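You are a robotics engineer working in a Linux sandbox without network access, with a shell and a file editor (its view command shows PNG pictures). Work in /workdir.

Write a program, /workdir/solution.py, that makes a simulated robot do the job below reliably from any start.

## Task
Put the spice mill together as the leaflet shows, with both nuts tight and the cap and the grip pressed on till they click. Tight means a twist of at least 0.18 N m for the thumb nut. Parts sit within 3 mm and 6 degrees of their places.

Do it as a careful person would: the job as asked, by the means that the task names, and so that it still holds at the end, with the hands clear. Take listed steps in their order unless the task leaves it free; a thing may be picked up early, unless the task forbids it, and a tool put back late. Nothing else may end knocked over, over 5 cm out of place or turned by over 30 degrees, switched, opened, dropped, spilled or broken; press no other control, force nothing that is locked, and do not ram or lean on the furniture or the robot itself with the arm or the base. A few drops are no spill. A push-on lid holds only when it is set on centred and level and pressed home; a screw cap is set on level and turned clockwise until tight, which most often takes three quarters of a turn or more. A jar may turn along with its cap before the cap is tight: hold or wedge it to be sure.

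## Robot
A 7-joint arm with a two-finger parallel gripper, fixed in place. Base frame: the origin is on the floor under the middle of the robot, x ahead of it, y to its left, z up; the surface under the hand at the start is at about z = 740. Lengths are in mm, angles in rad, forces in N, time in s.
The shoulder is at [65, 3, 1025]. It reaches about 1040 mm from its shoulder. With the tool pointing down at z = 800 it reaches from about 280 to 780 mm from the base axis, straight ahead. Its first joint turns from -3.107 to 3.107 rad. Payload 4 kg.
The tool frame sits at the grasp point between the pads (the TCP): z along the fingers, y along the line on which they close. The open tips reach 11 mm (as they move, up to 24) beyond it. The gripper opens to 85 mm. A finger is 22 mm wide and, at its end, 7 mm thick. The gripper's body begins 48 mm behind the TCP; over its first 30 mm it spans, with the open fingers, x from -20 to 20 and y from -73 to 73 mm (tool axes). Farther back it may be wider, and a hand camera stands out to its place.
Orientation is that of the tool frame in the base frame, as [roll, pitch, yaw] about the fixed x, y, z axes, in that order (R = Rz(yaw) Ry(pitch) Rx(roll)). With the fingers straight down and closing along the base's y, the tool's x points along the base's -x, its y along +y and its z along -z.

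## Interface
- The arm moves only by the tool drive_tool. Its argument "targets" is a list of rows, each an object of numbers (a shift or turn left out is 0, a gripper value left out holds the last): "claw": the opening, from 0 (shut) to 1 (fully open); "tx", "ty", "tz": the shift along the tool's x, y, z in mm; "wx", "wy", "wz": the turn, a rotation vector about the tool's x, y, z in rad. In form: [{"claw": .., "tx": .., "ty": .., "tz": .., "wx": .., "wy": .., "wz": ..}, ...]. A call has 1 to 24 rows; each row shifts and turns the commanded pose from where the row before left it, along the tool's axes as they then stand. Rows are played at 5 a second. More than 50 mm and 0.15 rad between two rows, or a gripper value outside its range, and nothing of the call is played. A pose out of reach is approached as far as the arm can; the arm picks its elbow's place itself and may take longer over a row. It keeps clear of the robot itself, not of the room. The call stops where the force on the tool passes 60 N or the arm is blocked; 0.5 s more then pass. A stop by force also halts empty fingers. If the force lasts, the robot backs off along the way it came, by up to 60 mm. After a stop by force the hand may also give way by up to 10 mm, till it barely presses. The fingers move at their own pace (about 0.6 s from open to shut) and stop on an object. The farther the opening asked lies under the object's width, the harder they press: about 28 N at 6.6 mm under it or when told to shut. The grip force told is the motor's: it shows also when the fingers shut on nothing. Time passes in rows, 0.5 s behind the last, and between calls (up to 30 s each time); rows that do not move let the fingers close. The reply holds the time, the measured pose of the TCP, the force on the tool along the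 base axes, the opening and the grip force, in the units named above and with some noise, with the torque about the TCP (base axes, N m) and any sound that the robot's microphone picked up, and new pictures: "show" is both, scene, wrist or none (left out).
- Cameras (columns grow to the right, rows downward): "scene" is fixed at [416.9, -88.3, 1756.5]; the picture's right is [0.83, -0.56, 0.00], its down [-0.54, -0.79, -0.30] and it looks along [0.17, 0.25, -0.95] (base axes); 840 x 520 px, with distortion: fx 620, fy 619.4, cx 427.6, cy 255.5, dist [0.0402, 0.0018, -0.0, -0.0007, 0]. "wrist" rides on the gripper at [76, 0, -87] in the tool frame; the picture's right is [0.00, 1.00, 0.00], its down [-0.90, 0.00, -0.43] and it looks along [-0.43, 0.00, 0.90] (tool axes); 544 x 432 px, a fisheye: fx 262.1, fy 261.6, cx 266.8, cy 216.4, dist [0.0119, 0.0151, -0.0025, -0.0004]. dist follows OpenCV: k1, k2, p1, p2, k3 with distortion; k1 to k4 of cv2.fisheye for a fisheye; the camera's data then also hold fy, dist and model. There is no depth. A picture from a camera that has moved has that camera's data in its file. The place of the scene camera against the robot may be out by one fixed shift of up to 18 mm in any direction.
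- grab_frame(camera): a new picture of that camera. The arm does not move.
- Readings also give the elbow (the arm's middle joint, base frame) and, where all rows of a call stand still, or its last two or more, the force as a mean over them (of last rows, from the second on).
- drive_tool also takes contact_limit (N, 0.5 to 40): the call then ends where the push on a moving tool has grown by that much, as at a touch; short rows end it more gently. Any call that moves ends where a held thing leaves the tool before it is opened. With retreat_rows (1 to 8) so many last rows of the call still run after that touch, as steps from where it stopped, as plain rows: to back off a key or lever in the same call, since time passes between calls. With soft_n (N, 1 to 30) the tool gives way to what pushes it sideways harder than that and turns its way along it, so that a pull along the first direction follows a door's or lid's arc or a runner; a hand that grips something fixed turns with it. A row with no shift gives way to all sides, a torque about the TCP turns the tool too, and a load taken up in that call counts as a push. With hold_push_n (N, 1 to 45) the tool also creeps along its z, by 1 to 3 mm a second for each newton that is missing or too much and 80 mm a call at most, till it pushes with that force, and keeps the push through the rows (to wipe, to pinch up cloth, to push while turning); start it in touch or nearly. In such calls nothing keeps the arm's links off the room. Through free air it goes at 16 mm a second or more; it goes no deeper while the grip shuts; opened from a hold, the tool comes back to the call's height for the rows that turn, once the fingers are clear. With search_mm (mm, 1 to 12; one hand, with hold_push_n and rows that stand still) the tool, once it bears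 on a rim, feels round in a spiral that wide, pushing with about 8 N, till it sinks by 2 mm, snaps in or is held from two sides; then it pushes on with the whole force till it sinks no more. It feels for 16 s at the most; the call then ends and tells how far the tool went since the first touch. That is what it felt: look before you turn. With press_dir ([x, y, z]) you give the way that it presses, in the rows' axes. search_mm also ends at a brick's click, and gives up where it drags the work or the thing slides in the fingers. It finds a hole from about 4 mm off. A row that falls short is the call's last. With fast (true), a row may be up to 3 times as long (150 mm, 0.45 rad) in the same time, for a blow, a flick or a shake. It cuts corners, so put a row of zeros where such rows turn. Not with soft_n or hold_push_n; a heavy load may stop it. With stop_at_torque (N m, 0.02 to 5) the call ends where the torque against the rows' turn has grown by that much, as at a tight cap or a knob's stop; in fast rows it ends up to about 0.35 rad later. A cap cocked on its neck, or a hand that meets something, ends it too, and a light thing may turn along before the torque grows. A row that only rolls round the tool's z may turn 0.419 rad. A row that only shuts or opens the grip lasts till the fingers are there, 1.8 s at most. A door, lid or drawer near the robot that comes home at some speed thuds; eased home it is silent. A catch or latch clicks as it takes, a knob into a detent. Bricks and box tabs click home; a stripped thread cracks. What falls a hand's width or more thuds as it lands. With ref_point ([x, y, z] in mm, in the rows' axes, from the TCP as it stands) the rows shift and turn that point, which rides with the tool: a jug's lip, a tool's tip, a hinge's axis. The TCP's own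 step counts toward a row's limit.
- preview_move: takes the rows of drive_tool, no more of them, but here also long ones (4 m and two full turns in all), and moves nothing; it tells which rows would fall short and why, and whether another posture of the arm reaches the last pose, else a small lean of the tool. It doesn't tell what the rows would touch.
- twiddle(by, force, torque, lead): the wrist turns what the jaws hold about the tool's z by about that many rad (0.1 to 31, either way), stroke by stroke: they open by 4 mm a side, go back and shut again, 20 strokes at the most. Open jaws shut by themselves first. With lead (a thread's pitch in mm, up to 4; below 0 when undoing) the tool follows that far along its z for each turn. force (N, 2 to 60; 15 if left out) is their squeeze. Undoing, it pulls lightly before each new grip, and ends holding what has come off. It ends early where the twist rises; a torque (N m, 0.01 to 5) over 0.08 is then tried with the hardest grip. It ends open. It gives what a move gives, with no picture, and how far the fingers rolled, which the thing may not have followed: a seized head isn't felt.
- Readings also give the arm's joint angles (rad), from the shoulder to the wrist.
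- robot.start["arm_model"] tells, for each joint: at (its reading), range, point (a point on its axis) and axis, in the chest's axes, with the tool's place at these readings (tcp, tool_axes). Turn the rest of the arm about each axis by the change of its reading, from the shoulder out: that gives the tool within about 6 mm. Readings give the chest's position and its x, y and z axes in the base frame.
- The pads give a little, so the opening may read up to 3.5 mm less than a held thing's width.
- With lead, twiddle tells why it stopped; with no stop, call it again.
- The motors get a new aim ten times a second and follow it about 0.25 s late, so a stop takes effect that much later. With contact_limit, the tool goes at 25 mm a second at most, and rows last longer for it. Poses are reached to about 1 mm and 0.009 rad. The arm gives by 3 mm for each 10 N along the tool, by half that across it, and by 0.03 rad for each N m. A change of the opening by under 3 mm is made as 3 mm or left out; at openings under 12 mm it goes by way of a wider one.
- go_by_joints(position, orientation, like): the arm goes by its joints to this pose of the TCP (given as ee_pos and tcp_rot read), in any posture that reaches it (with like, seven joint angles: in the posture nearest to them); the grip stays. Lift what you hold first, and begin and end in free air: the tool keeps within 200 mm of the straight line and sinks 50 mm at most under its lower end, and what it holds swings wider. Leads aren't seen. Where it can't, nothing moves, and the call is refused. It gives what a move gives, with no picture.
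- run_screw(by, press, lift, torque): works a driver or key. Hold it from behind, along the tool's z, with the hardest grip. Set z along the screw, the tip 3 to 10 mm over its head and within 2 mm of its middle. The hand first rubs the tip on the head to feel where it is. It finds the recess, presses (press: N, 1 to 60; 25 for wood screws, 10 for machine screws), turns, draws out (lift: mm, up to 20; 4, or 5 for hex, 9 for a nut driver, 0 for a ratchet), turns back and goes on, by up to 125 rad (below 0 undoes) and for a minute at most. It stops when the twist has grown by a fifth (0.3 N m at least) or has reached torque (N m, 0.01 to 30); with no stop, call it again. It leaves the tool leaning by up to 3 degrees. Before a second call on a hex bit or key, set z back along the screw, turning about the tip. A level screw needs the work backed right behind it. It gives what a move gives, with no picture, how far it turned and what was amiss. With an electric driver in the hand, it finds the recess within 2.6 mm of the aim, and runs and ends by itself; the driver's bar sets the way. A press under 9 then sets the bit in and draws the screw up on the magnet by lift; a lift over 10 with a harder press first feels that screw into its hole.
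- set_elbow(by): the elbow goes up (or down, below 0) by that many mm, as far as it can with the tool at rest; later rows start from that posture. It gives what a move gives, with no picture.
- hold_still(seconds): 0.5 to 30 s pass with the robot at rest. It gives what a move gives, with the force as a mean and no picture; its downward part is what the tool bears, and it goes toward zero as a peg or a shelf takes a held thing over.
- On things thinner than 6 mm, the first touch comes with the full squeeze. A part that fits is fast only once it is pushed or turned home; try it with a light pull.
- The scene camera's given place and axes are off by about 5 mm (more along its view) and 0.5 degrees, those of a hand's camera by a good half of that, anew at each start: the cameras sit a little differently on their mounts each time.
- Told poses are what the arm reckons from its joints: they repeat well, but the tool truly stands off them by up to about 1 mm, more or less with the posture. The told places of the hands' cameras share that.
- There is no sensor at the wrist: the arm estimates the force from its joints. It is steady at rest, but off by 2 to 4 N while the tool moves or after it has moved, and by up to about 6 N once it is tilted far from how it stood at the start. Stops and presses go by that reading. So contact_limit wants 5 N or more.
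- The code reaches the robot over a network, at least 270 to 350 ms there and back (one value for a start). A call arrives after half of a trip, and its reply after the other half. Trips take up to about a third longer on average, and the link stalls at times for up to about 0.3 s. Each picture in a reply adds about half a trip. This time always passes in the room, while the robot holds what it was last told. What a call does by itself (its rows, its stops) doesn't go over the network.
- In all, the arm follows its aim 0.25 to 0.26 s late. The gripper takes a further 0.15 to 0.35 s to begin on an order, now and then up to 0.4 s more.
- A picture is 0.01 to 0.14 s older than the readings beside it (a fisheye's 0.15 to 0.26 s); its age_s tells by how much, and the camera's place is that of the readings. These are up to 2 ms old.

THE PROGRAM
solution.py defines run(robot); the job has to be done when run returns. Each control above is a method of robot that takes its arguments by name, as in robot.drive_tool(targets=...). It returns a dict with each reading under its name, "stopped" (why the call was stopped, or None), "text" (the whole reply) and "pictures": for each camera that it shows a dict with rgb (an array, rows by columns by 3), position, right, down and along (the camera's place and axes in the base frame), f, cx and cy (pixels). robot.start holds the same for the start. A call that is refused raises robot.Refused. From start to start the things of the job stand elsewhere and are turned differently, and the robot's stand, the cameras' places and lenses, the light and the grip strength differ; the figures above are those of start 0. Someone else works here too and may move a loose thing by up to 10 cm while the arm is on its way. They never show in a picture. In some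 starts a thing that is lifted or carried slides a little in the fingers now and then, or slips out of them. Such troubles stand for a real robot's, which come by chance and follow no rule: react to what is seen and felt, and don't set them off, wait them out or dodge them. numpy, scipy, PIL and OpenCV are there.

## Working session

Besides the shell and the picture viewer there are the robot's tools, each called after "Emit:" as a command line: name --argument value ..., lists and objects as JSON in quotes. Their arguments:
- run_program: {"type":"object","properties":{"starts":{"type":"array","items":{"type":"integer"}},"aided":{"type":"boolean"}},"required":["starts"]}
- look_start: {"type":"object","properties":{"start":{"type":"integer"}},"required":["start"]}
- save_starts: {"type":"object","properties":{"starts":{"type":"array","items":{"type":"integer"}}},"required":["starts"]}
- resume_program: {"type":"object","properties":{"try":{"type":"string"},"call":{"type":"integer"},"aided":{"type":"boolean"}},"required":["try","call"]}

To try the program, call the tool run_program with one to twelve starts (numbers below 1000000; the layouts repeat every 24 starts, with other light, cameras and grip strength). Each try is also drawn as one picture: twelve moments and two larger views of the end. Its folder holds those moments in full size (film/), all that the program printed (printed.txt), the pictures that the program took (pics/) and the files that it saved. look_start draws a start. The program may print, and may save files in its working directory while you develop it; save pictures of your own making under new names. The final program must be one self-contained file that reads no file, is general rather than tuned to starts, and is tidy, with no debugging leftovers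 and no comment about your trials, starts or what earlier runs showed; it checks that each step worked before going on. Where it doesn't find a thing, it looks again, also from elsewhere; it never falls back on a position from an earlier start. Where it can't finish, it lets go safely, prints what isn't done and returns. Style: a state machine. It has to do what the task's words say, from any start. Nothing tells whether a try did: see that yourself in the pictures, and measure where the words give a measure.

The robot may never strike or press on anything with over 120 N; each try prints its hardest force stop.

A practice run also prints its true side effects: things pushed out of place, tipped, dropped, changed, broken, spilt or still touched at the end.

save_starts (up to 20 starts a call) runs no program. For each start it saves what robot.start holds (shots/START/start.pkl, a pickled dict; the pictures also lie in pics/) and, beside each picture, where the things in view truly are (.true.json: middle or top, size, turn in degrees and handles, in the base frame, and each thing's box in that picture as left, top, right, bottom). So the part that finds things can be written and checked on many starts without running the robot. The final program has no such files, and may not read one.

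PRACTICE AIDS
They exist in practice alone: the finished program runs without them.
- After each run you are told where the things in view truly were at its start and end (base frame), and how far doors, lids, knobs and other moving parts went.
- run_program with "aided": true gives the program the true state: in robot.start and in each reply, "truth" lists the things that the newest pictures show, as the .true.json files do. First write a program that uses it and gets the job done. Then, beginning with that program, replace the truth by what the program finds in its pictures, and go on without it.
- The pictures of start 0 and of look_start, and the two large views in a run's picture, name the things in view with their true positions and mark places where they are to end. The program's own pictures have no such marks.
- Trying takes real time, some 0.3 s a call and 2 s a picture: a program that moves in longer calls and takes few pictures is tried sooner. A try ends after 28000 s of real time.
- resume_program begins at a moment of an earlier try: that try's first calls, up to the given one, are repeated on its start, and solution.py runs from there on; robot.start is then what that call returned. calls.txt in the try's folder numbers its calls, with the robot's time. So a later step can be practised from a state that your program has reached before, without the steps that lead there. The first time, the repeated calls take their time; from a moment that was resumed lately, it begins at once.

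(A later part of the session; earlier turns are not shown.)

```bash
cd /workdir/dev && wc -l *.py && cat job.py
```

```text
   171 arm.py
   129 base.py
   194 bench.py
    36 col.py
    68 devtail.py
   124 dims.py
    12 e1.py
    42 e2.py
    29 e3.py
    21 e4.py
     4 ed.py
    32 exp1.py
    18 fing.py
    31 fing2.py
   335 geo.py
   298 geo0.py
   729 job.py
    44 lib.py
    13 mk.py
    12 mont.py
    11 ov.py
   124 parts.py
    10 show.py
   345 sight.py
    11 t1.py
    24 t10.py
    10 t11.py
    11 t12.py
    30 t2.py
    12 t3.py
     6 t4.py
     6 t5.py
     5 t6.py
    13 t7.py
    22 t8.py
    17 t9.py
  2999 total


# ---------------------------------------------------------------- the job

# A step of the leaflet: the part, its seat on the body, the length of its straight way in, how far above the seat
# it stops until it is screwed or pressed home, the part that guides it, and the point of that part which it meets.
Step = collections.namedtuple('Step', 'name kind seat way_in proud guide mouth', defaults=(0, 'body', None))
SPINDLE_TIP = (0, 0, 112)
CAP_TOP = 182.7
STEPS = [
    Step('body', 'body', None, 0),
    Step('spice catcher', 'drawer', (0, -3, 13.8), 52),
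    Step('deck', 'deck', (0, 0, 69.8), 34),
    Step('grinding ring', 'ring', (0, 0, 71.8), 10, 0, 'deck', (0, 0, 12)),
    Step('spindle', 'spindle', (0, 0, 56), 36),
    Step('hopper', 'hopper', (0, 0, 91.8), 85, 0, 'spindle', SPINDLE_TIP),
    Step('first thumb nut', 'nut', (-STUD, 0, 95.7), 8, 6),
    Step('second thumb nut', 'nut', (STUD, 0, 95.7), 8, 6),
    Step('hopper cover', 'cover', (0, 0, 135.8), 41, 0, 'spindle', SPINDLE_TIP),
    Step('red collar', 'collar', (0, 0, 145.8), 31, 0, 'spindle', SPINDLE_TIP),
    Step('crank arm', 'arm', (0, 0, 155.8), 21, 0, 'spindle', SPINDLE_TIP),
    Step('spindle cap', 'cap', (0, 0, 165.7), 11, 3, 'spindle', SPINDLE_TIP),
    Step('crank grip', 'grip', (CRANK, 0, 165.7), 13, 6, 'arm', (CRANK, 0, 19)),
]
SEARCH_ORDER = ['body', 'deck', 'hopper', 'drawer', 'ring', 'cover', 'arm', 'spindle', 'grip', 'nut', 'collar', 'cap']
STEEPEST = {'body': 0.0, 'nut': 0.0, 'cap': 0.31, 'grip': 0.31, 'spindle': 0.9}
# How a part is pushed in: the force, how far past its seat the tool aims, and how short of the seat is near enough.
PUSHES = {'drawer': (7, 0, 1.5), 'nut': (7, 3.5, 4.5), 'cap': (9, 3.5, 2), 'grip': (7, 0, 2)}
SURE = 0.38
MOST_SETBACKS, MOST_PICKS = 6, 9


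class State(enum.Enum):
    ORIENT = enum.auto()
    SURVEY = enum.auto()
    CALIBRATE = enum.auto()
    LOCATE = enum.auto()
    EXAMINE = enum.auto()
    PICK = enum.auto()
    SET_DOWN = enum.auto()
    AIM = enum.auto()
    INSERT = enum.auto()
    SCREW = enum.auto()
    PRESS = enum.auto()
    PINCH = enum.auto()
    CHECK = enum.auto()
    RECOVER = enum.auto()
    GIVE_UP = enum.auto()
    FINISH = enum.auto()
    DONE = enum.auto()


FASTENING = {'cap': State.PRESS, 'grip': State.PINCH}


class Job:
    """The state machine. Each state is the method of the same name, which returns the next state."""

    def __init__(self, robot):
        self.robot, self.arm, self.bench = robot, Arm(robot), Bench()
        self.state, self.failed, self.setbacks = State.ORIENT, None, collections.Counter()
        self.calibrated, self.picks = False, collections.Counter()
        self.last_seen, self.origin = None, None
        self.part, self.plan, self.held, self.staging = None, None, None, False
        self.place, self.seat, self.views, self.square = None, None, [], 0.0
        self.tight = False

    def run(self):
        while self.state is not State.DONE:
            trace(self)
            try:
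                self.state = getattr(self, self.state.name.lower())()
            except (Setback, self.robot.Refused) as setback:
                print(f'{self.step.name}: {setback}')
                trace('SETBACK', setback)
                self.setbacks[self.step] += 1
                self.state, self.failed = State.RECOVER, self.state

    # ------------------------------------------------------------ what is known

    @property
    def step(self):
        return STEPS[min(len(self.bench.mill), len(STEPS) - 1)]

    @property
    def body(self):
        return self.bench.mill[0].pose

    @property
    def way(self):
        """The direction in which the step's part goes in."""
        return self.body.R[:, 1] if self.step.kind == 'drawer' else -UP

    @property
    def lift(self):
        """How high the step's part is raised off the table; the spindle stands in a socket."""
        return 38 if self.step.kind == 'spindle' else 28

    @property
    def clicked(self):
        """Whether the step's part has snapped on; the cap pops when it comes off again."""
        heard = self.arm.heard
        return heard['snap'] > (0 if self.step.kind == 'grip' else heard['pop'])

    def missing(self):
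        wanted = collections.Counter(step.kind for step in STEPS)
        wanted.subtract(t.kind for t in self.bench.things())
        return [kind for kind in SEARCH_ORDER for _ in range(wanted[kind])]

    def load(self, tool=None):
        return Thing(self.step.kind, (tool or self.arm.pose) @ self.held)

    def holding(self):
        return self.held is not None and self.arm.reading['opening'] > self.plan.grasp.hold.width - 5

    def insist_on_load(self):
        if not self.holding():
            raise Setback('it has slipped out of the fingers')

    # ------------------------------------------------------------ moving about

    def travel(self, goal, **options):
        """Go to a pose over whatever stands in between; a load is kept as low as it can be."""
        arm, bench = self.arm, self.bench
        points = bench.points()
        bulks = [(hand_shape(85 if self.held is None else arm.opening), Pose())]
        if self.held is not None:
            shape = SHAPES[self.step.kind]
            bulks.append((Boxes(shape.lo, shape.hi), self.held))

        def raised(pose, z):
            return arm.drawn_in(pose.shifted(UP * (z - pose.p[2])))

        def clear_height(pose, lowest):
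            return next((z for z in lowest + np.arange(0, 300, 12)
                         if all(bench.room(bulk, raised(pose, z) @ place, points) > 11 for bulk, place in bulks)),
                        lowest + 300)

        line = [arm.aim] + arm.path([arm.aim, raised(goal, arm.aim.p[2])], 22)
        ends = arm.aim.p[2], goal.p[2]
        z = np.array([clear_height(pose, max(ends) if self.held is None else min(ends)) for pose in line])
        z[0], z[-1] = max(z[0], ends[0]), max(z[-1], ends[1])
        z = np.max([z, np.r_[z[1:], z[-1]], np.r_[z[0], z[:-1]]], axis=0)
        z = np.minimum(np.maximum.accumulate(z), np.maximum.accumulate(z[::-1])[::-1])
        if self.held is None:
            line, z = [line[0], line[-1]], [z.max()] * 2
        corners = [arm.aim] + [raised(pose, height) for pose, height in zip(line, z)] + [goal]
        arm.run([arm.drawn_in(pose) for pose in arm.path(corners, 45 if self.held is None else 25)], **options)

    def look_from(self, pose, opening=None):
        self.travel(pose, opening=opening, still=2, show='wrist')
        return self.arm.view()

    def vantage(self, target, distances, towards, roll=0.0):
        """A picture of a target from the first of the given distances and leans that is in reach and has room."""
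        arm, points = self.arm, self.bench.points()
        poses = [arm.viewpoint(target, distance, np.cross(toward, UP), roll) for distance in distances for toward in towards]
        clear = (p for p in poses if arm.reaches(p) and self.bench.room(hand_shape(85), p, points) > 19)
        pose = next(clear, None)
        return pose and self.look_from(pose, 85 if self.held is None else None)

    def overview(self, place):
        """A picture from well above a place on the table."""
        arm = self.arm
        out = level(arm.azimuth(place))
        target = np.array([*place[:2], TABLE]) - 70 * out
        return (self.vantage(target, (285, 320, 360), [lean * out for lean in (0.44, 0.2, 0.0, 0.6)])
                or self.look_from(arm.drawn_in(arm.viewpoint(target, 380, np.zeros(3), 0.0)), 85))

    def release(self):
        """Let go of the part and draw the hand back for a picture."""
        arm = self.arm
        self.part, self.held = self.load(), None
        self.bench.loose.insert(0, self.part)
        arm.grip(self.plan.opening)
        arm.go(backed_off(arm.aim, 45), step=15, still=2, show='wrist')

    def depth_in_mill(self, part):
        """How far a part has to be drawn back along its way in to be clear of the mill."""
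        if self.place is None:
            return 0.0
        off = part.pose.p - (self.body @ self.place).p
        return max(off @ self.way + self.step.way_in + 8, 0.0) * (np.linalg.norm(np.cross(off, self.way)) < 15)

    def withdraw(self):
        arm, depth = self.arm, self.depth_in_mill(self.load())
        if depth:
            arm.follow(arm.path([arm.aim, arm.aim.shifted(-self.way * depth)], 5))

    def put_back(self):
        """Change the plan to laying the part where it came from."""
        self.plan, self.staging = self.plan._replace(goal=self.origin), True
        return State.SET_DOWN

    # ------------------------------------------------------------ states

    def orient(self):
        """Find the trays in the scene camera's picture and take an elbow-up posture between them."""
        arm, bench = self.arm, self.bench
        picture = self.robot.start['pictures']['scene']
        for aside in (0.0, -0.9, 0.9, 0.0):
            view, blank = View(picture), Bench()
            for kind in ('teal tray', 'blue tray'):
                tray_ = blank.search(view, kind, rests(kind), arm.shoulder, 880)
                if tray_ and tray_.match > max(0.15, bench.trays[kind].match if kind in bench.trays else 0):
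                    bench.trays[kind] = tray_
            found = len(bench.trays) == 2
            azimuth = arm.azimuth(bench.frame.p) if found else aside
            home = arm.posed(arm.shoulder + 400 * level(azimuth) - 20 * UP, np.zeros(3), 0.0)
            arm.call('go_by_joints', position=home.p.tolist(), like=[azimuth, 0.3, 0.0, 1.7, 0.0, 1.1, 0.0],
                     orientation=Rotation.from_matrix(home.R).as_euler('xyz').tolist())
            trace('trays', [(t.pose.p, t.match) for t in bench.trays.values()])
            if found:
                return State.SURVEY
            picture = self.robot.grab_frame(camera='scene')['pictures']['scene']
        raise Setback('the trays are not in sight')

    def survey(self):
        """Look over the table until every part that is still loose has been seen."""
        bench = self.bench
        teal, blue = bench.trays['teal tray'], bench.trays['blue tray']
        further = list(bench.frame([[x, y, 0] for x in (-250, -20) for y in (-480, -240, 0, 240, 480)]))
        if self.calibrated:
            further.sort(key=lambda p: np.linalg.norm(p - self.last_seen))
            rounds = [[p] for p in [self.last_seen] + further]
        else:
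            further.sort(key=lambda p: np.linalg.norm(p - blue.pose.p))
            rounds = [[teal.pose.p, bench.frame.p, blue.pose.p]] + [[p] for p in further[1:]]
        for number, spots in enumerate(rounds):
            views = [self.overview(p) for p in spots]
            self.views += views * (not self.calibrated)
            if len(views) > 1:
                for tray_, view in ((teal, views[0]), (blue, views[2])):
                    bench.trays[tray_.kind] = bench.search(view, tray_.kind, rests(tray_.kind), tray_.middle, 80) or tray_
            for kind in self.missing():
                ways = rests(kind) if self.calibrated else rests(kind)[:2 if kind == 'grip' else 1]
                fits = [bench.search(view, kind, ways, view.place.p, 280) for view in views]
                best = max(filter(None, fits), key=lambda t: t.match, default=None)
                trace('search', kind, best and (best.middle, best.match, best.pose.tilt))
                if best and best.match > (0.28 if self.calibrated and kind == self.step.kind else SURE):
                    bench.loose.append(best)
            wanted = [kind for kind in self.missing() if kind == self.step.kind or number < 3]
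            if not wanted:
                return State.LOCATE if self.calibrated else State.CALIBRATE
        raise Setback('it is nowhere in sight')

    def calibrate(self):
        """Look at the body from all sides, to tell its front from its back and to place the camera on its mount."""
        arm, bench = self.arm, self.bench
        body = next(t for t in bench.loose if t.kind == 'body')
        others, target = bench.things(but=body), body.pose((0, 0, 55))
        out = level(arm.azimuth(target))
        side = np.cross(UP, out)
        inward = body.pose.R[:, 1] * math.copysign(1, body.pose.R[:, 1] @ out)
        round_trip = [(-2.2, -0.3 * out), (-1.2, 0.3 * side), (0.0, 0.45 * out), (1.2, -0.3 * side), (2.2, 0.15 * out),
                      (np.clip(wrap(heading(-inward) - heading(out)), -2.1, 2.1), 0.25 * inward)]
        views = [self.vantage(target, (195, 220, 250), [toward + extra * out for extra in (0, 0.15, 0.3, 0.5)], roll)
                 for roll, toward in sorted(round_trip, key=lambda stop: stop[0])]
        views = [view for view in views if view]
        body = facing_front(views, body)
        arm.mount, found = fit_mount(views, body.at(upright([*body.pose.p[:2], TABLE], body.pose.yaw)), others)
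        trace('mount', len(views), arm.mount.p, turn_of(arm.mount.R) * 1000, found.pose.p, math.degrees(found.pose.yaw), found.match)
        if found.match < SURE:
            bench.loose = others
            raise Setback('it is not where it was seen')
        for view in self.views:
            view.place = view.told @ arm.mount

        def refit(thing, floor):
            thing = resting(thing.kind, thing.pose.R, thing.middle, floor)
            view = min(self.views, key=lambda v: np.linalg.norm(v.place.p - thing.middle))
            better = spot(view, [thing], 8, keep=1)[0]
            return better if better.match > 0.25 else thing

        bench.trays = {kind: refit(t, TABLE) for kind, t in bench.trays.items()}
        bench.loose = [found] + [refit(t, bench.floor_at(t.middle)) for t in others]
        trace('bench', [(t.kind, t.middle, round(t.match, 2)) for t in [*bench.trays.values(), *bench.loose]])
        self.calibrated = True
        return State.LOCATE

    def workplaces(self, body):
        """Free places for the body within easy reach, its front towards the robot; the best first."""
        arm, bench = self.arm, self.bench
        footprint = Boxes([(-95, -55, 0), (-60, -135, 0)], [(95, 55, 200), (60, -55, 200)])
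        rims = np.vstack([t.pose(t.shape.edge_points) for t in bench.trays.values()])
        parts = np.vstack([t.points for t in bench.things(but=body)])
        places = []
        for x, y, askew in itertools.product(range(-280, -60, 15), range(-120, 121, 15), (0, -0.3, 0.3)):
            p = bench.frame((x, y, 0))
            radius = np.linalg.norm((p - arm.shoulder)[:2])
< truncated lines 329-485 >
...lf.square), collar.match)

    def see_mill(self, view, *hiders):
        """Measure where the body stands and move the parts on it along; if it has been moved, find it again."""
        bench = self.bench

        def shifted(old, new):
            return [t.at(new.pose @ old.pose.inv() @ t.pose) for t in bench.mill]

        def refit(mill):
            return fit([view], mill[0], (3, 3, 0.2, 0.001, 0.001, 0.03), mill[1:] + list(hiders))

        found = refit(bench.mill)
        trace('mill', found.pose.p, found.pose.p - self.body.p, math.degrees(found.pose.yaw - self.body.yaw), found.match)
        if found.match < 0.45:
            top = bench.mill[2 if len(bench.mill) > 2 else 0]
            seeds = [t for x, y in itertools.product(range(-100, 101, 50), repeat=2)
                     for t in headings(view, top.at(top.pose.shifted((x, y, 0))), 0.8)]
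            found = max([found] + [refit(shifted(top, t)) for t in spot(view, seeds, 30, hiders)], key=lambda t: t.match)
            trace('mill again', found.pose.p, found.match)
        if found.match < 0.3:
            raise Setback('the mill cannot be made out')
        moved = np.linalg.norm(found.points - bench.mill[0].points, axis=1).max()
        bench.mill = shifted(bench.mill[0], found)
        return moved

    def set_down(self):
        """Put the part on the table: the body where the work is done, any other part to take it up anew."""
        arm, bench, kind = self.arm, self.bench, self.step.kind
        goal = self.plan.goal
        self.see_load(self.look_from(goal.shifted(UP * self.lift) @ self.held.inv()))
        tool = goal @ self.held.inv()
        arm.go(tool.shifted(UP * 12), step=10, still=1)
        short = arm.feel(tool.shifted(-UP * 6), 8 if kind != 'body' else 12, 1.2, enough=8)
        trace('down', short, arm.reading['ft_force'])
        self.release()
        placed = self.part
        placed.pose = resting(kind, goal.R, placed.middle, bench.floor_at(placed.middle)).pose
        if kind != 'body':
            return State.LOCATE
        bench.forget(placed)
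        found = spot(arm.view(), [placed], 10, bench.things())[0]
        trace('body', found.pose.p, found.pose.p - placed.pose.p, found.match)
        if found.match < SURE:
            raise Setback('it is not where it was put')
        bench.mill.append(found)
        return State.LOCATE

    def aim(self):
        """Bring the part beside its seat and measure both in one picture."""
        bench, step = self.bench, self.step
        aside = UP * 12 if step.kind == 'drawer' else self.body.R[:, 1] * -50
        hover = (self.body @ self.place).shifted(aside - self.way * (step.way_in + 12))
        view = self.look_from(hover @ self.held.inv())
        self.see_load(view)
        if self.see_mill(view, self.load(view.tool)) > 8:
            raise Setback('the mill has been moved')
        if step.kind == 'nut' and (self.held.tilt < math.pi - 0.06 or np.linalg.norm(self.held.p[:2]) > 2.5):
            return self.put_back()
        self.seat = self.body @ self.place
        if step.guide != 'body':
            index = next(k for k, t in enumerate(bench.mill) if t.kind == step.guide)
            guide = bench.mill[index]
            slack = (0.4, 0.4, 0.3, 0.015, 0.015, 0.01) if step.guide == 'spindle' else (1, 1, 0.3, 0.005, 0.005, 0.05)
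            found = fit([view], guide, slack, bench.things(but=guide) + [self.load(view.tool)], pivot=guide.pose.p)
            offset = (found.pose(step.mouth) - self.seat.p) * (1, 1, 0)
            trace('guide', self.body.inv()(found.pose(step.mouth)), math.degrees(found.pose.yaw - self.body.yaw), found.match)
            if found.match > 0.25:
                bench.mill[index] = found
                self.seat = self.seat.shifted(offset)
        return State.INSERT

    def insert(self):
        """Bring the part to the mouth of its way in, push it in and let go."""
        arm, step, way = self.arm, self.step, self.way
        tool = self.seat.shifted(UP * (step.kind == 'drawer') - way * step.proud) @ self.held.inv()
        left = step.way_in - step.proud
        if arm.feel(tool.shifted(-way * (left + 12)), 9, 10) > 8 or not arm.approach(tool, way, (left + 7, left + 2)):
            raise Setback('something is in its way')
        if step.kind in ('hopper', 'spindle'):
            arm.approach(tool, way, (15,))
        self.push_in(tool)
        if step.kind == 'nut':
            self.start_thread()
            return State.SCREW
        if step.kind == 'arm':
            self.turn_crank()
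        if step.kind == 'grip' and arm.heard['pop']:
            self.push_in(arm.aim.shifted(way * 7))
        self.release()
        return FASTENING.get(step.kind, State.CHECK)

    def push_in(self, tool):
        """Feel along the way in until the tool is at a pose; where the part bears on a rim, feel round for the hole."""
        arm, way, left = self.arm, self.way, math.inf
        force, beyond, enough = PUSHES.get(self.step.kind, (9, 3.5, 3.5))
        for tries in itertools.count():
            before, left = left, arm.feel(tool.shifted(way * beyond), force, 2.0, beyond + enough) - beyond
            trace('in', left, self.body.inv()(self.load().pose.p), arm.reading['ft_force'], arm.reading['stopped'])
            self.insist_on_load()
            if left < enough:
                return
            if tries == 3 or before - left < 1.5:
                raise Setback('it does not go in')
            self.feel_round()
            tool = arm.aim.shifted(way * ((tool.p - arm.aim.p) @ way))
            if (tool.p - arm.aim.p) @ way < enough:
                return

    def feel_round(self):
        arm = self.arm
        arm.call('drive_tool', targets=[STILL] * 3, hold_push_n=7, search_mm=4, press_dir=(arm.aim.R.T @ self.way).tolist())
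        trace('search', arm.reading['text'][arm.reading['text'].find('the tool went'):], self.body.inv()(self.load().pose.p))

    def start_thread(self):
        """Turn the nut on by the wrist, and make sure by a light pull that it has taken the thread."""
        arm = self.arm
        for tries in range(4):
            if tries:
                self.feel_round()
            arm.call('drive_tool', targets=[{'wz': 0.25}] * 4, hold_push_n=6, ref_point=self.held.p.tolist())
            arm.go(arm.aim.shifted(UP * 4.8), step=1.6, still=3)
            self.insist_on_load()
            trace('pull', arm.reading['mean force'], self.body.inv()(self.load().pose.p))
            if arm.reading['mean force'][2] < -5:
                arm.go(arm.aim.shifted(-UP * 3))
                return
            arm.go(arm.aim.turned(UP * 1.0, self.load().pose.p))
            arm.feel(arm.aim.shifted(-UP * 8), 7, 1.0, 8)
        raise Setback('it does not take the thread')

    def turn_crank(self):
        """Turn the arm to where the leaflet shows it, and a little beyond first, for the play on the square."""
        arm, hub = self.arm, self.load().pose.p
        off = wrap(self.body.yaw - self.load().pose.yaw)
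        if abs(off) > 0.03:
            start = arm.aim.shifted(UP * 0.5)
            angles = np.r_[np.linspace(0, off + math.copysign(0.14, off), 12), off]
            arm.run([start.turned(UP * a, hub) for a in angles], still=1)
        self.seat = upright(self.seat.p, self.body.yaw)

    def screw(self):
        """Run the nut down its stud until the twist is well above what counts as tight."""
        arm, self.tight = self.arm, False
        for _ in range(6):
            arm.call('twiddle', by=31, force=15, torque=0.3, lead=1.0)
            trace('twiddle', arm.reading['text'][arm.reading['text'].find('fingers rolled'):], self.body.inv()(self.load().pose.p))
            if arm.reading['stopped']:
                self.tight = 'torque' in arm.reading['stopped']
                break
        self.release()
        return State.CHECK

    def press(self):
        """Press the cap down with the shut fingertips until it clicks."""
        arm = self.arm
        cap = next(t for t in self.bench.mill + [Thing('cap', self.seat)] if t.kind == 'cap')
        top = self.body((0, 0, CAP_TOP)) * UP + cap.pose.p * (1, 1, 0)
        tool = arm.posed(top + UP * tip_reach(0), np.zeros(3), arm.lean_and_roll(arm.aim)[1])
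        self.travel(tool.shifted(UP * 40))
        arm.go(tool.shifted(UP * 20), opening=0, still=5)
        if not arm.approach(tool, -UP, (12,)):
            raise Setback('something is in the way of the fingers')
        short = arm.feel(tool.shifted(-UP * 4), 7, 1.5, 20) - 4
        trace('touch', short, arm.reading['ft_force'], arm.heard)
        for force in (20, 30, 40):
            if not self.clicked:
                arm.call('drive_tool', targets=[STILL] * 10, hold_push_n=force)
                trace('press', force, arm.pose.p - tool.p, arm.reading['mean force'] if 'mean force' in arm.reading else list(arm.reading), arm.heard)
        arm.go(arm.aim.shifted(UP * 25), step=6, still=2)
        arm.aim = arm.pose
        arm.go(tool.shifted(UP * 35), opening=60, still=4, show='wrist')
        return State.FINISH if cap in self.bench.mill else State.CHECK

    def pinch(self):
        """Squeeze the grip onto the crank from the side, since a push from above would lever the cap off."""
        arm, bench, opening = self.arm, self.bench, 70
        middle, points = self.seat((0, 0, 11.5)), bench.points()
        headings_ = [level(arm.azimuth(middle) + side * a) for a in (0.8, 1.0, 0.6, 1.2, 0.4) for side in (1, -1)]
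        tools = [Pose(middle - 10 * z, np.array([np.cross(y, z), y, z]).T) for z in headings_ for y in (UP, -UP)]
        tools = [tool for tool in tools if abs(arm.lean_and_roll(tool)[1]) < math.pi / 2
                 and all(arm.reaches(p) and bench.room(hand_shape(opening), p, points) > 5
                         for p in (tool, backed_off(tool, 35), backed_off(tool, 70)))]
        if not tools:
            raise Setback('there is no room to pinch it')
        tool = tools[0]
        self.travel(backed_off(tool, 70), opening=opening, still=2, show='wrist')
        trace('side', arm.lean_and_roll(tool), arm.reading['joint angles'], arm.reading['elbow'], turn_of(arm.pose.R @ tool.R.T))
        if not arm.approach(tool, tool.R[:, 2], (35, 8, 0)):
            raise Setback('something is in the way of the fingers')
        for squeezed in (52, 0):
            arm.grip(squeezed)
        arm.run([], still=3, show='both')
        trace('pinched', arm.reading['opening'], arm.reading['grip_force'], arm.reading['ft_force'], arm.pose.p - tool.p, arm.heard)
        arm.grip(opening)
        arm.go(backed_off(tool, 45), step=12, still=2, show='wrist')
        return State.CHECK

    def check(self):
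        """See whether the part sits in its place, sticks on its way there, or is gone."""
        bench, step = self.bench, self.step
        seated = Thing(step.kind, self.seat)
        view = None
        if step.kind == 'drawer':
            view = self.vantage(seated.pose((0, -35, 20)), (180, 210, 240), [a * self.way for a in (0.85, 0.7)])
        if step.kind == 'grip':
            view = self.vantage(seated.middle, (170, 200, 240), [a * self.body.R[:, 1] for a in (0, 0.2)])
        view = view or self.arm.view()
        bench.forget(self.part)
        before = self.body
        self.see_mill(view, seated)
        if np.linalg.norm(self.body.p - before.p) > 3:
            self.seat = self.body @ before.inv() @ self.seat
        fits = [fit([view], seated.at(self.seat.shifted(-self.way * out)), (0.8, 0.8, 0.8, 0.03, 0.03, 0.03), bench.mill)
                for out in np.arange(0, step.way_in + 4, 3)]
        found = max(fits, key=lambda t: t.match + 0.05 * (t is fits[0]))
        trace('check', self.body.inv()(found.pose.p), math.degrees(found.pose.tilt), math.degrees(found.pose.yaw - self.body.yaw), found.match, [t.match for t in fits[:6]])
        fast = {'nut': self.tight, 'cap': self.clicked, 'grip': self.clicked}.get(step.kind, True)
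        if step.proud and fast and (found.match < 0.45 or step.kind != 'nut'):
            found = seated
        elif found.match < 0.3:
            self.last_seen = self.seat.p
            raise Setback('it is not on the mill')
        out = (self.seat.p - found.pose.p) @ self.way
        if not fast or out > (4 if step.kind == 'arm' else 3) or found.pose.tilt > 0.11:
            self.part = found
            bench.loose.insert(0, found)
            raise Setback('it is not home')
        bench.mill.append(found)
        cap_is_off = step.kind == 'grip' and self.arm.heard['pop']
        self.place, self.tight, self.arm.heard = None, False, collections.Counter()
        return State.PRESS if cap_is_off else State.LOCATE if len(bench.mill) < len(STEPS) else State.FINISH

    def recover(self):
        """Draw back from whatever went wrong and choose where to go on."""
        arm, bench, step = self.arm, self.bench, self.step
        arm.follow([], still=2, show='both')
        if self.holding():
            self.withdraw()
        else:
            if self.held is not None:
                self.last_seen, self.held = arm.pose.p, None
            if self.plan and arm.opening < self.plan.opening:
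                arm.grip(self.plan.opening)
            arm.follow(arm.path([arm.aim, arm.drawn_in(backed_off(arm.aim, 40))], 10), still=1)
            arm.aim = arm.pose
        if self.setbacks[step] > MOST_SETBACKS:
            return State.GIVE_UP
        if self.holding():
            if self.staging:
                return State.SET_DOWN
            return self.put_back() if self.setbacks[step] % 2 == 0 and step.kind != 'spindle' else State.AIM
        if len(bench.mill) == len(STEPS):
            return State.PRESS if self.failed is State.PRESS else State.FINISH
        if self.failed in (State.INSERT, State.SCREW, State.PRESS, State.PINCH):
            return State.CHECK
        if self.failed is State.CHECK and self.part in bench.loose:
            return FASTENING.get(step.kind, State.PICK)
        return State.ORIENT if len(bench.trays) < 2 else State.LOCATE if self.calibrated else State.SURVEY

    def give_up(self):
        """Put down what is held, and tell what is not done."""
        arm = self.arm
        try:
            if self.holding():
                self.put_back()
                self.set_down()
        except (Setback, self.robot.Refused):
            if self.holding():
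                arm.follow(arm.path([arm.aim, arm.aim.shifted(-UP * 250)], 11), contact_limit=8)
            arm.grip(self.plan.opening)
        arm.follow(arm.path([arm.aim, arm.drawn_in(arm.aim.shifted(UP * 60))]))
        print('Not done:', ', '.join(step.name for step in STEPS[len(self.bench.mill):]) or 'spindle cap')
        return State.DONE

    def finish(self):
        """Take the hand well clear and look the mill over."""
        view = self.overview(self.body.p)
        return State.DONE


def run(robot):
    Job(robot).run()
```

```bash
cd /workdir/dev && cat arm.py bench.py
```

```text
# ---------------------------------------------------------------- the arm

WRIST, FOREARM, UPPER_ARM = 309.5, 314.4, 420.8
LONGEST_SPAN = 720.0
LENS, SIGHT = np.array([76.0, 0.0, -87.0]), np.array([-0.43, 0.0, 0.90])
STILL = {'tx': 0.0}


class Setback(Exception):
    """A step did not go as it should."""


class Arm:
    """Drives the tool and keeps the pose that it was last told to take.

    An orientation is told as a lean away from straight down and a roll, which is 0 with the camera on the far side.
    """

    def __init__(self, robot):
        start = robot.start
        self.robot, self.reading, self.mount = robot, start, Pose()
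        self.heard = collections.Counter()
        self.aim = self.pose
        first, second = start['arm_model']['point'][:2]
        self.shoulder = Pose(start['chest position'], np.transpose(start['chest axes']))([*first[:2], second[2]])

    @property
    def pose(self):
        return Pose(self.reading['ee_pos'], Rotation.from_euler('xyz', self.reading['tcp_rot']).as_matrix())

    @property
    def opening(self):
        return int(np.clip(round(self.reading['opening']), 0, 85))

    def azimuth(self, p):
        return heading(p - self.shoulder)

    def lean_and_roll(self, pose):
        lean = turn_of(swing(-UP, pose.R[:, 2]))
        return lean, wrap(heading(turn(-lean) @ pose.R[:, 0]) - self.azimuth(pose.p))

    def posed(self, p, lean, roll):
        return Pose(p, turn(lean) @ turn(UP * (self.azimuth(p) + roll)) @ np.diag([1.0, -1.0, -1.0]))

    def wrist(self, pose):
        return pose.p - WRIST * pose.R[:, 2] - self.shoulder

    def reaches(self, pose):
        """Whether the arm can take a pose with its elbow up and its wrist joints clear of their stops."""
        wrist = self.wrist(pose)
        span = np.linalg.norm(wrist)
        if not 255 < span <= LONGEST_SPAN or abs(self.lean_and_roll(pose)[1]) > 2.4:
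            return False
        side = level(heading(wrist) + math.pi / 2)
        bend = math.acos((span ** 2 + FOREARM ** 2 - UPPER_ARM ** 2) / (2 * span * FOREARM))
        forearm = turn(side * bend) @ wrist / span
        hinge = np.cross(forearm, pose.R[:, 2])
        x, y, _ = (hinge * np.sign(hinge @ side) + 0.3 * side) @ pose.R
        return abs(math.atan2(x, -y)) < 2.5 and angle_between(forearm, pose.R[:, 2]) < 1.85

    def drawn_in(self, pose):
        """The pose, brought towards the shoulder's axis as far as it is out of reach."""
        wrist = self.wrist(pose)
        excess = math.hypot(*wrist[:2]) - math.sqrt(LONGEST_SPAN ** 2 - wrist[2] ** 2)
        return pose.shifted(-level(heading(wrist)) * max(excess, 0.0))

    def path(self, poses, step=45.0):
        """Poses a row apart along straight lines through the given ones, without the first."""
        path = []
        for a, b in zip(poses[:-1], poses[1:]):
            (lean0, roll0), (lean1, roll1) = self.lean_and_roll(a), self.lean_and_roll(b)
            for n in itertools.count(max(1, math.ceil(np.linalg.norm(b.p - a.p) / step))):
                leg = [self.posed(a.p + (b.p - a.p) * f, lean0 + (lean1 - lean0) * f, roll0 + (roll1 - roll0) * f)
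                       for f in np.linspace(0, 1, n + 1)]
                if all(np.linalg.norm(turn_of(u.R.T @ v.R)) < 0.14 for u, v in zip(leg[:-1], leg[1:])):
                    break
            path += leg[1:]
        return path

    def send(self, control, **arguments):
        self.reading = getattr(self.robot, control)(**arguments)
        self.heard.update(re.findall('[a-z]+', self.reading.get('heard', '')))

    def follow(self, path, opening=None, still=0, show=None, **options):
        """Play a path; tells why it stopped early, or None."""
        poses = [self.aim] + list(path) + [path[-1] if path else self.aim] * still
        steps = [a.inv() @ b for a, b in zip(poses[:-1], poses[1:])]
        rows = [dict(zip(('tx', 'ty', 'tz', 'wx', 'wy', 'wz'), np.round(np.r_[s.p, turn_of(s.R)], 6).tolist()))
                for s in steps]
        if opening is not None:
            rows[0]['claw'] = float(np.clip(opening / 85, 0, 1))
        for first in range(0, len(rows), 24):
            last = first + 24 >= len(rows)
            self.send('drive_tool', targets=rows[first:first + 24], **options, **({'show': show} if show and last else {}))
            if self.reading['stopped']:
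                self.aim = self.pose
                return self.reading['stopped']
        self.aim = poses[-1]
        trace('lag', self.pose.p - self.aim.p, turn_of(self.pose.R @ self.aim.R.T), self.reading['ft_force'], np.linalg.norm(self.wrist(self.aim))) if not options and np.linalg.norm(self.pose.p - self.aim.p) > 4 else None
        if not options and np.linalg.norm(self.pose.p - self.aim.p) > 45:
            self.aim = self.pose
            return 'the arm did not get there'
        return None

    def run(self, path, **options):
        """Play a path that nothing should stop."""
        stopped = self.follow(path, **options)
        if stopped:
            raise Setback(stopped)

    def go(self, *poses, step=45.0, **options):
        self.run(self.path([self.aim, *poses], step), **options)

    def feel(self, pose, force, step=5.0, enough=1.0):
        """Move straight towards a pose until something pushes back with `force`; tells how far short it ends.

        The force reading is noisy, so a touch more than `enough` short counts only if a second try gets no further.
        """
        way, short = unit(pose.p - self.aim.p), math.inf
        while True:
            path = self.path([self.aim, pose], step)
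            leg, before = path[:23], short
            stopped = self.follow(leg, still=1, contact_limit=force)
            if stopped and 'as much as was asked' not in stopped:
                raise Setback(stopped)
            short = (pose.p - self.pose.p) @ way
            touch = Pose(pose.p - way * short, min(leg, key=lambda p: np.linalg.norm(p.p - self.pose.p)).R)
            if stopped:
                self.aim = touch
            elif (self.aim.p - touch.p) @ way > 1.5 and np.dot(self.reading['ft_force'], way) < -4:
                self.go(touch)
            elif len(leg) == len(path):
                return short
            if short <= enough or before - short < 1.0:
                return short

    def approach(self, pose, way, legs, force=9.0):
        """Feel along a direction towards a pose, taking out the arm's following error at each of the given
        distances before it; tells whether the way was free."""
        for left in legs:
            stop = pose.shifted(-way * left)
            short = self.feel(stop, force, 6.0 if left > 4 else 3.0)
            trace('leg', left, self.pose.p - stop.p, self.reading['ft_force'])
            if (stop.p - self.aim.p) @ way > 2.5 or short > 12:
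                return False
            if not self.reading['stopped']:
                self.aim = self.aim.shifted(self.pose.p - stop.p)
        return True

    def grip(self, opening):
        self.send('drive_tool', targets=[{'claw': float(np.clip(opening / 85, 0, 1))}])

    def call(self, control, **arguments):
        """Use a control that moves the tool in its own way."""
        self.send(control, **arguments)
        self.aim = self.pose

    def view(self):
        """The wrist camera's picture from where the tool stands."""
        if 'wrist' not in self.reading.get('pictures', {}):
            self.run([], still=2, show='wrist')
        view = View(self.reading['pictures']['wrist'], self.mount)
        view.tool, view.hand = self.pose, hand_shape(self.opening)
        return view

    def viewpoint(self, target, distance, lean, roll):
        """The tool's pose that has the camera's axis run through a target at the given distance."""
        R = self.posed(target, lean, roll).R
        return Pose(target - R @ (LENS + distance * SIGHT), R)


# ---------------------------------------------------------------- the table

TABLE = 740.0


class Bench:
    """What is known to stand on the table: the trays, the loose parts, and the mill from its body up."""

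    def __init__(self):
        self.trays, self.loose, self.mill = {}, [], []
        self.false_leads = []

    def things(self, but=None):
        return [t for t in self.loose + self.mill if t is not but]

    def forget(self, thing):
        self.loose = [t for t in self.loose if t is not thing]

    def points(self, but=None):
        rims = [t.pose(t.shape.edge_points) for t in self.trays.values()]
        return np.vstack(rims + [t.points for t in self.things(but)])

    @property
    def frame(self):
        """Midway between the trays, with x pointing away from the robot."""
        a, b = (t.pose.p for t in self.trays.values())
        ahead = np.cross(a - b, UP)
        return upright([*(a + b)[:2] / 2, TABLE], heading(ahead * (ahead @ a)))

    def floor_at(self, P):
        P = np.asarray(P, float)[..., :2]
        on_tray = [np.all(abs((P - t.pose.p[:2]) @ t.pose.R[:2, :2]) < t.shape.hi[:2], axis=-1)
                   for t in self.trays.values()]
        return TABLE + TRAY_FLOOR * np.any(on_tray, axis=0)

    def covers(self, P):
        """Whether points lie over the part of the table that is worked on, in front of the leaflet."""
        if len(self.trays) < 2:
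            return (P[..., 0] > 0) & (np.linalg.norm(P[..., :2], axis=-1) > 350)
        x, y, _ = np.moveaxis(self.frame.inv()(P), -1, 0)
        return (x > -420) & (x < 150) & (abs(y) < 620)

    def grid(self, centre, radius, size):
        steps = spread(-radius, radius, size)
        P = np.array([[centre[0] + x, centre[1] + y, 0] for x in steps for y in steps if math.hypot(x, y) < radius])
        P[:, 2] = self.floor_at(P)
        return P[self.covers(P)]

    def room(self, bulk, pose, points):
        """How far a bulk at a pose stays from the points, the table and the leaflet, up to 20 mm."""
        corners = pose(bulk.corners)
        x, _, z = self.frame.inv()(corners).T
        return min(bulk.gap(pose.inv()(points)), (corners[:, 2] - self.floor_at(corners)).min(),
                   (160 + 0.6 * z - x).min())

    def search(self, view, kind, ways, centre, radius):
        """The best of the sightings, or None."""
        return likeliest([view], self.sightings(view, kind, ways, centre, radius), self.things())

    def sightings(self, view, kind, ways, centre, radius):
        """Fits in a picture of a kind of thing that rests near a centre and is not known yet."""
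        shape, others = SHAPES[kind], self.things()
        size = 80 if np.ptp([shape.lo, shape.hi], axis=0)[:2].max() > 90 else 40
        paint = 'brown' if kind == 'body' else collections.Counter(shape.skin_paints).most_common(1)[0][0]
        probes = np.array([[x, y, shape.middle[2]] for x in spread(-0.6, 0.6, 0.05) * size
                           for y in spread(-0.6, 0.6, 0.05) * size])
        cells = self.grid(centre, radius, size)
        cells = [cell for cell in cells[view.shows(cells)]
                 if (1.2 * size) ** 2 * sample(view.paints[paint], view.pixels(cell + probes)).mean()
                 > min(0.1 * shape.radius ** 2, 0.3 * size ** 2)]
        fits = []
        for R in ways:
            seeds = [t for cell in cells for t in headings(view, resting(kind, R, cell, cell[2]))]
            rough = (t for _, t in sorted((slide(view, t, 0.6 * size) for t in seeds), key=lambda s: -s[0]))
            rough = (t for t in rough if self.covers(t.middle) and share_shown(view, t, others) > 0.4)
            seeds = [resting(kind, t.pose.R, t.middle, self.floor_at(t.middle)) for t in itertools.islice(rough, 40)]
            fits += [t for t in spot(view, seeds, 8, others, keep=4) if not any(t.overlaps(o) for o in others)]
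        for thing in fits:
            thing.match *= ramp(share_shown(view, thing, others), 0.3, 0.7) * paint_match(view, thing, others)
        return [t for t in fits if all(np.linalg.norm(t.middle - p) > 12 for p in self.false_leads)]


# ---------------------------------------------------------------- grasps

# Where the pads meet a part: the point midway between them, the width there, half the height that they can
# touch, how far below the point the tips go, the direction in which they close (None: any across its axis)
# and how far out of level that may be.
Hold = collections.namedtuple('Hold', 'point width band depth across banks', defaults=(None, (0.0,)))
X, Y = np.eye(3)[:2]
BANKS = (0.0, -0.1, 0.1, -0.2, 0.2, -0.3, 0.3)
LEANS = (0.0, *(s * a for a in (0.08, 0.15, 0.22, 0.3, 0.4, 0.55, 0.7, 0.85, 1.0) for s in (-1, 1)))
HOLDS = {
    'body': [Hold((0, 0, 54), 58, 14, 14, Y)],
    'drawer': [Hold((0, -41.5, 19.8), 17.5, 5, 15, X)],
    'deck': [Hold((x, 0, 6), 64, 6, 4.6, X) for x in (-49.9, 49.9)],
    'ring': [Hold((0, 0, 15), 54, 5, 3.6)],
    'spindle': [Hold((0, 0, 66), 9.8, 12, 11)],
    'hopper': [Hold((0, 0, 35), 57.9, 9, 13)],
    'nut': [Hold((0, 0, 9.5), 25.3, 5, 7)],
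    'cover': [Hold((0, 0, 4), 58, 4, 2.6)],
    'collar': [Hold((0, 0, 4.85), 23.8, 4.85, 3.45)],
    'arm': [Hold((0, 0, 4.85), 21.8, 4.85, 3.45, Y), Hold((36, 0, 4.45), 11.5, 4.45, 3, Y, BANKS)],
    'cap': [Hold((0, 0, 6.5), 17.9, 6.5, 4.5)],
    'grip': [Hold((0, 0, 23.6), 28, 6, 14)],
}
TIP_ROOM = 1.4

# A grasp: the tool's pose, the part's pose in the tool once the fingers have closed, and the hold.
Grasp = collections.namedtuple('Grasp', 'tool held hold')
Plan = collections.namedtuple('Plan', 'grasp opening goal')


def backed_off(tool, by):
    return tool.shifted(-by * tool.R[:, 2])


def alike(kind, pose):
    """The poses in which a part looks the same as in this one."""
    repeats = REPEATS.get(kind, 24)
    return [pose @ upright((0, 0, 0), 2 * math.pi * k / repeats) for k in range(repeats)]


def grasps(part, hold, floor):
    """The ways to close the fingers on a part's hold with their tips above the floor and the part's own foot."""
    point, axis, tip = part.pose(hold.point), part.pose.R[:, 2], tip_reach(hold.width)
    if hold.across is not None:
        closings = [side * part.pose.R @ hold.across for side in (-1, 1)]
    elif abs(axis[2]) > 0.8:
        closings = [part.pose.R @ level(a) for a in np.arange(24) * math.pi / 12]
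    else:
        closings = [side * unit(np.cross(UP, axis)) for side in (-1, 1)]
    corners = np.array([[x, y, tip] for x in (-11, 11) for y in (-hold.width / 2 - 3, hold.width / 2 + 3)])
    band = point + np.outer(spread(-hold.band, hold.band, 0.5), axis)
    for y, lean, bank in itertools.product([y for y in closings if abs(y[2]) < 0.4], LEANS, hold.banks):
        z = turn(y * lean) @ unit(y * y[2] - UP)
        square = Pose(point + z * (hold.depth - tip), np.array([np.cross(y, z), y, z]).T)
        if z @ axis < -0.3:
            sunk = -hold.depth - ((square(corners) - point) @ axis).min() - 3 * (axis[2] < 0.8)
            square = square.shifted(axis * max(sunk, 0))
        tool = square.turned(square.R[:, 0] * bank, point)
        rise = UP * max(floor + TIP_ROOM - tool(corners)[:, 2].min(), 0)
        square, tool = square.shifted(rise), tool.shifted(rise)
        x, _, depth = square.inv()(band).T
        if np.count_nonzero((abs(x) < 10) & (depth < tip - 0.7)) >= 6:
            yield Grasp(tool, square.inv() @ part.pose, hold), abs(lean) + 1.5 * abs(bank)


def plan_move(arm, bench, part, goals, steepest, holds):
    """The handiest grasp by which a part can be set at one of the goals, with the tool leaning `steepest` at most."""
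    others = bench.points(but=part)
    everything = np.vstack([others, part.points])
    present_roll = arm.lean_and_roll(arm.aim)[1]

    def fits(tool):
        return all(arm.reaches(pose) for pose in (tool, backed_off(tool, 55), tool.shifted(UP * 20)))

    def crowding(room):
        return 0.03 * max(12 - room, 0) if room > 0.8 else math.inf

    def room_for(tool, opening, points):
        hand = hand_shape(round(opening))
        return min(hand.gap(tool.inv()(points)), bench.room(hand, tool, points[:0]) * 8)

    def best_goal(grasp, opening):
        options = []
        for goal in goals:
            tool = goal @ grasp.held.inv()
            lean, roll = arm.lean_and_roll(tool)
            if np.linalg.norm(lean) <= steepest and abs(tool.R[2, 1]) < 0.06 and fits(tool):
                room = min(room_for(tool, o, others) for o in (grasp.hold.width, opening))
                options.append((crowding(room) + 0.12 * abs(roll) + 0.3 * np.linalg.norm(lean), goal))
        return min(options, key=lambda o: o[0], default=(math.inf, None))

    queue = []
    for hold in holds:
        for grasp, awkwardness in grasps(part, hold, bench.floor_at(part.pose(hold.point))):
            roll = arm.lean_and_roll(grasp.tool)[1]
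            queue.append((awkwardness + 0.1 * abs(roll) + 0.02 * abs(roll - present_roll), len(queue), grasp, None))
    heapq.heapify(queue)
    while queue:
        cost, index, grasp, opening = heapq.heappop(queue)
        if opening:
            price, goal = best_goal(grasp, opening)
            if price < math.inf:
                return Plan(grasp, opening, goal)
        elif fits(grasp.tool):
            closed = room_for(grasp.tool, grasp.hold.width, others)
            price, opening = min((crowding(min(closed, room_for(grasp.tool, o, everything))) + extra, o)
                                 for o, extra in ((grasp.hold.width + 18, 0), (grasp.hold.width + 9, 0.05)))
            if price < math.inf:
                heapq.heappush(queue, (cost + price, index, grasp, opening))
    return None
```

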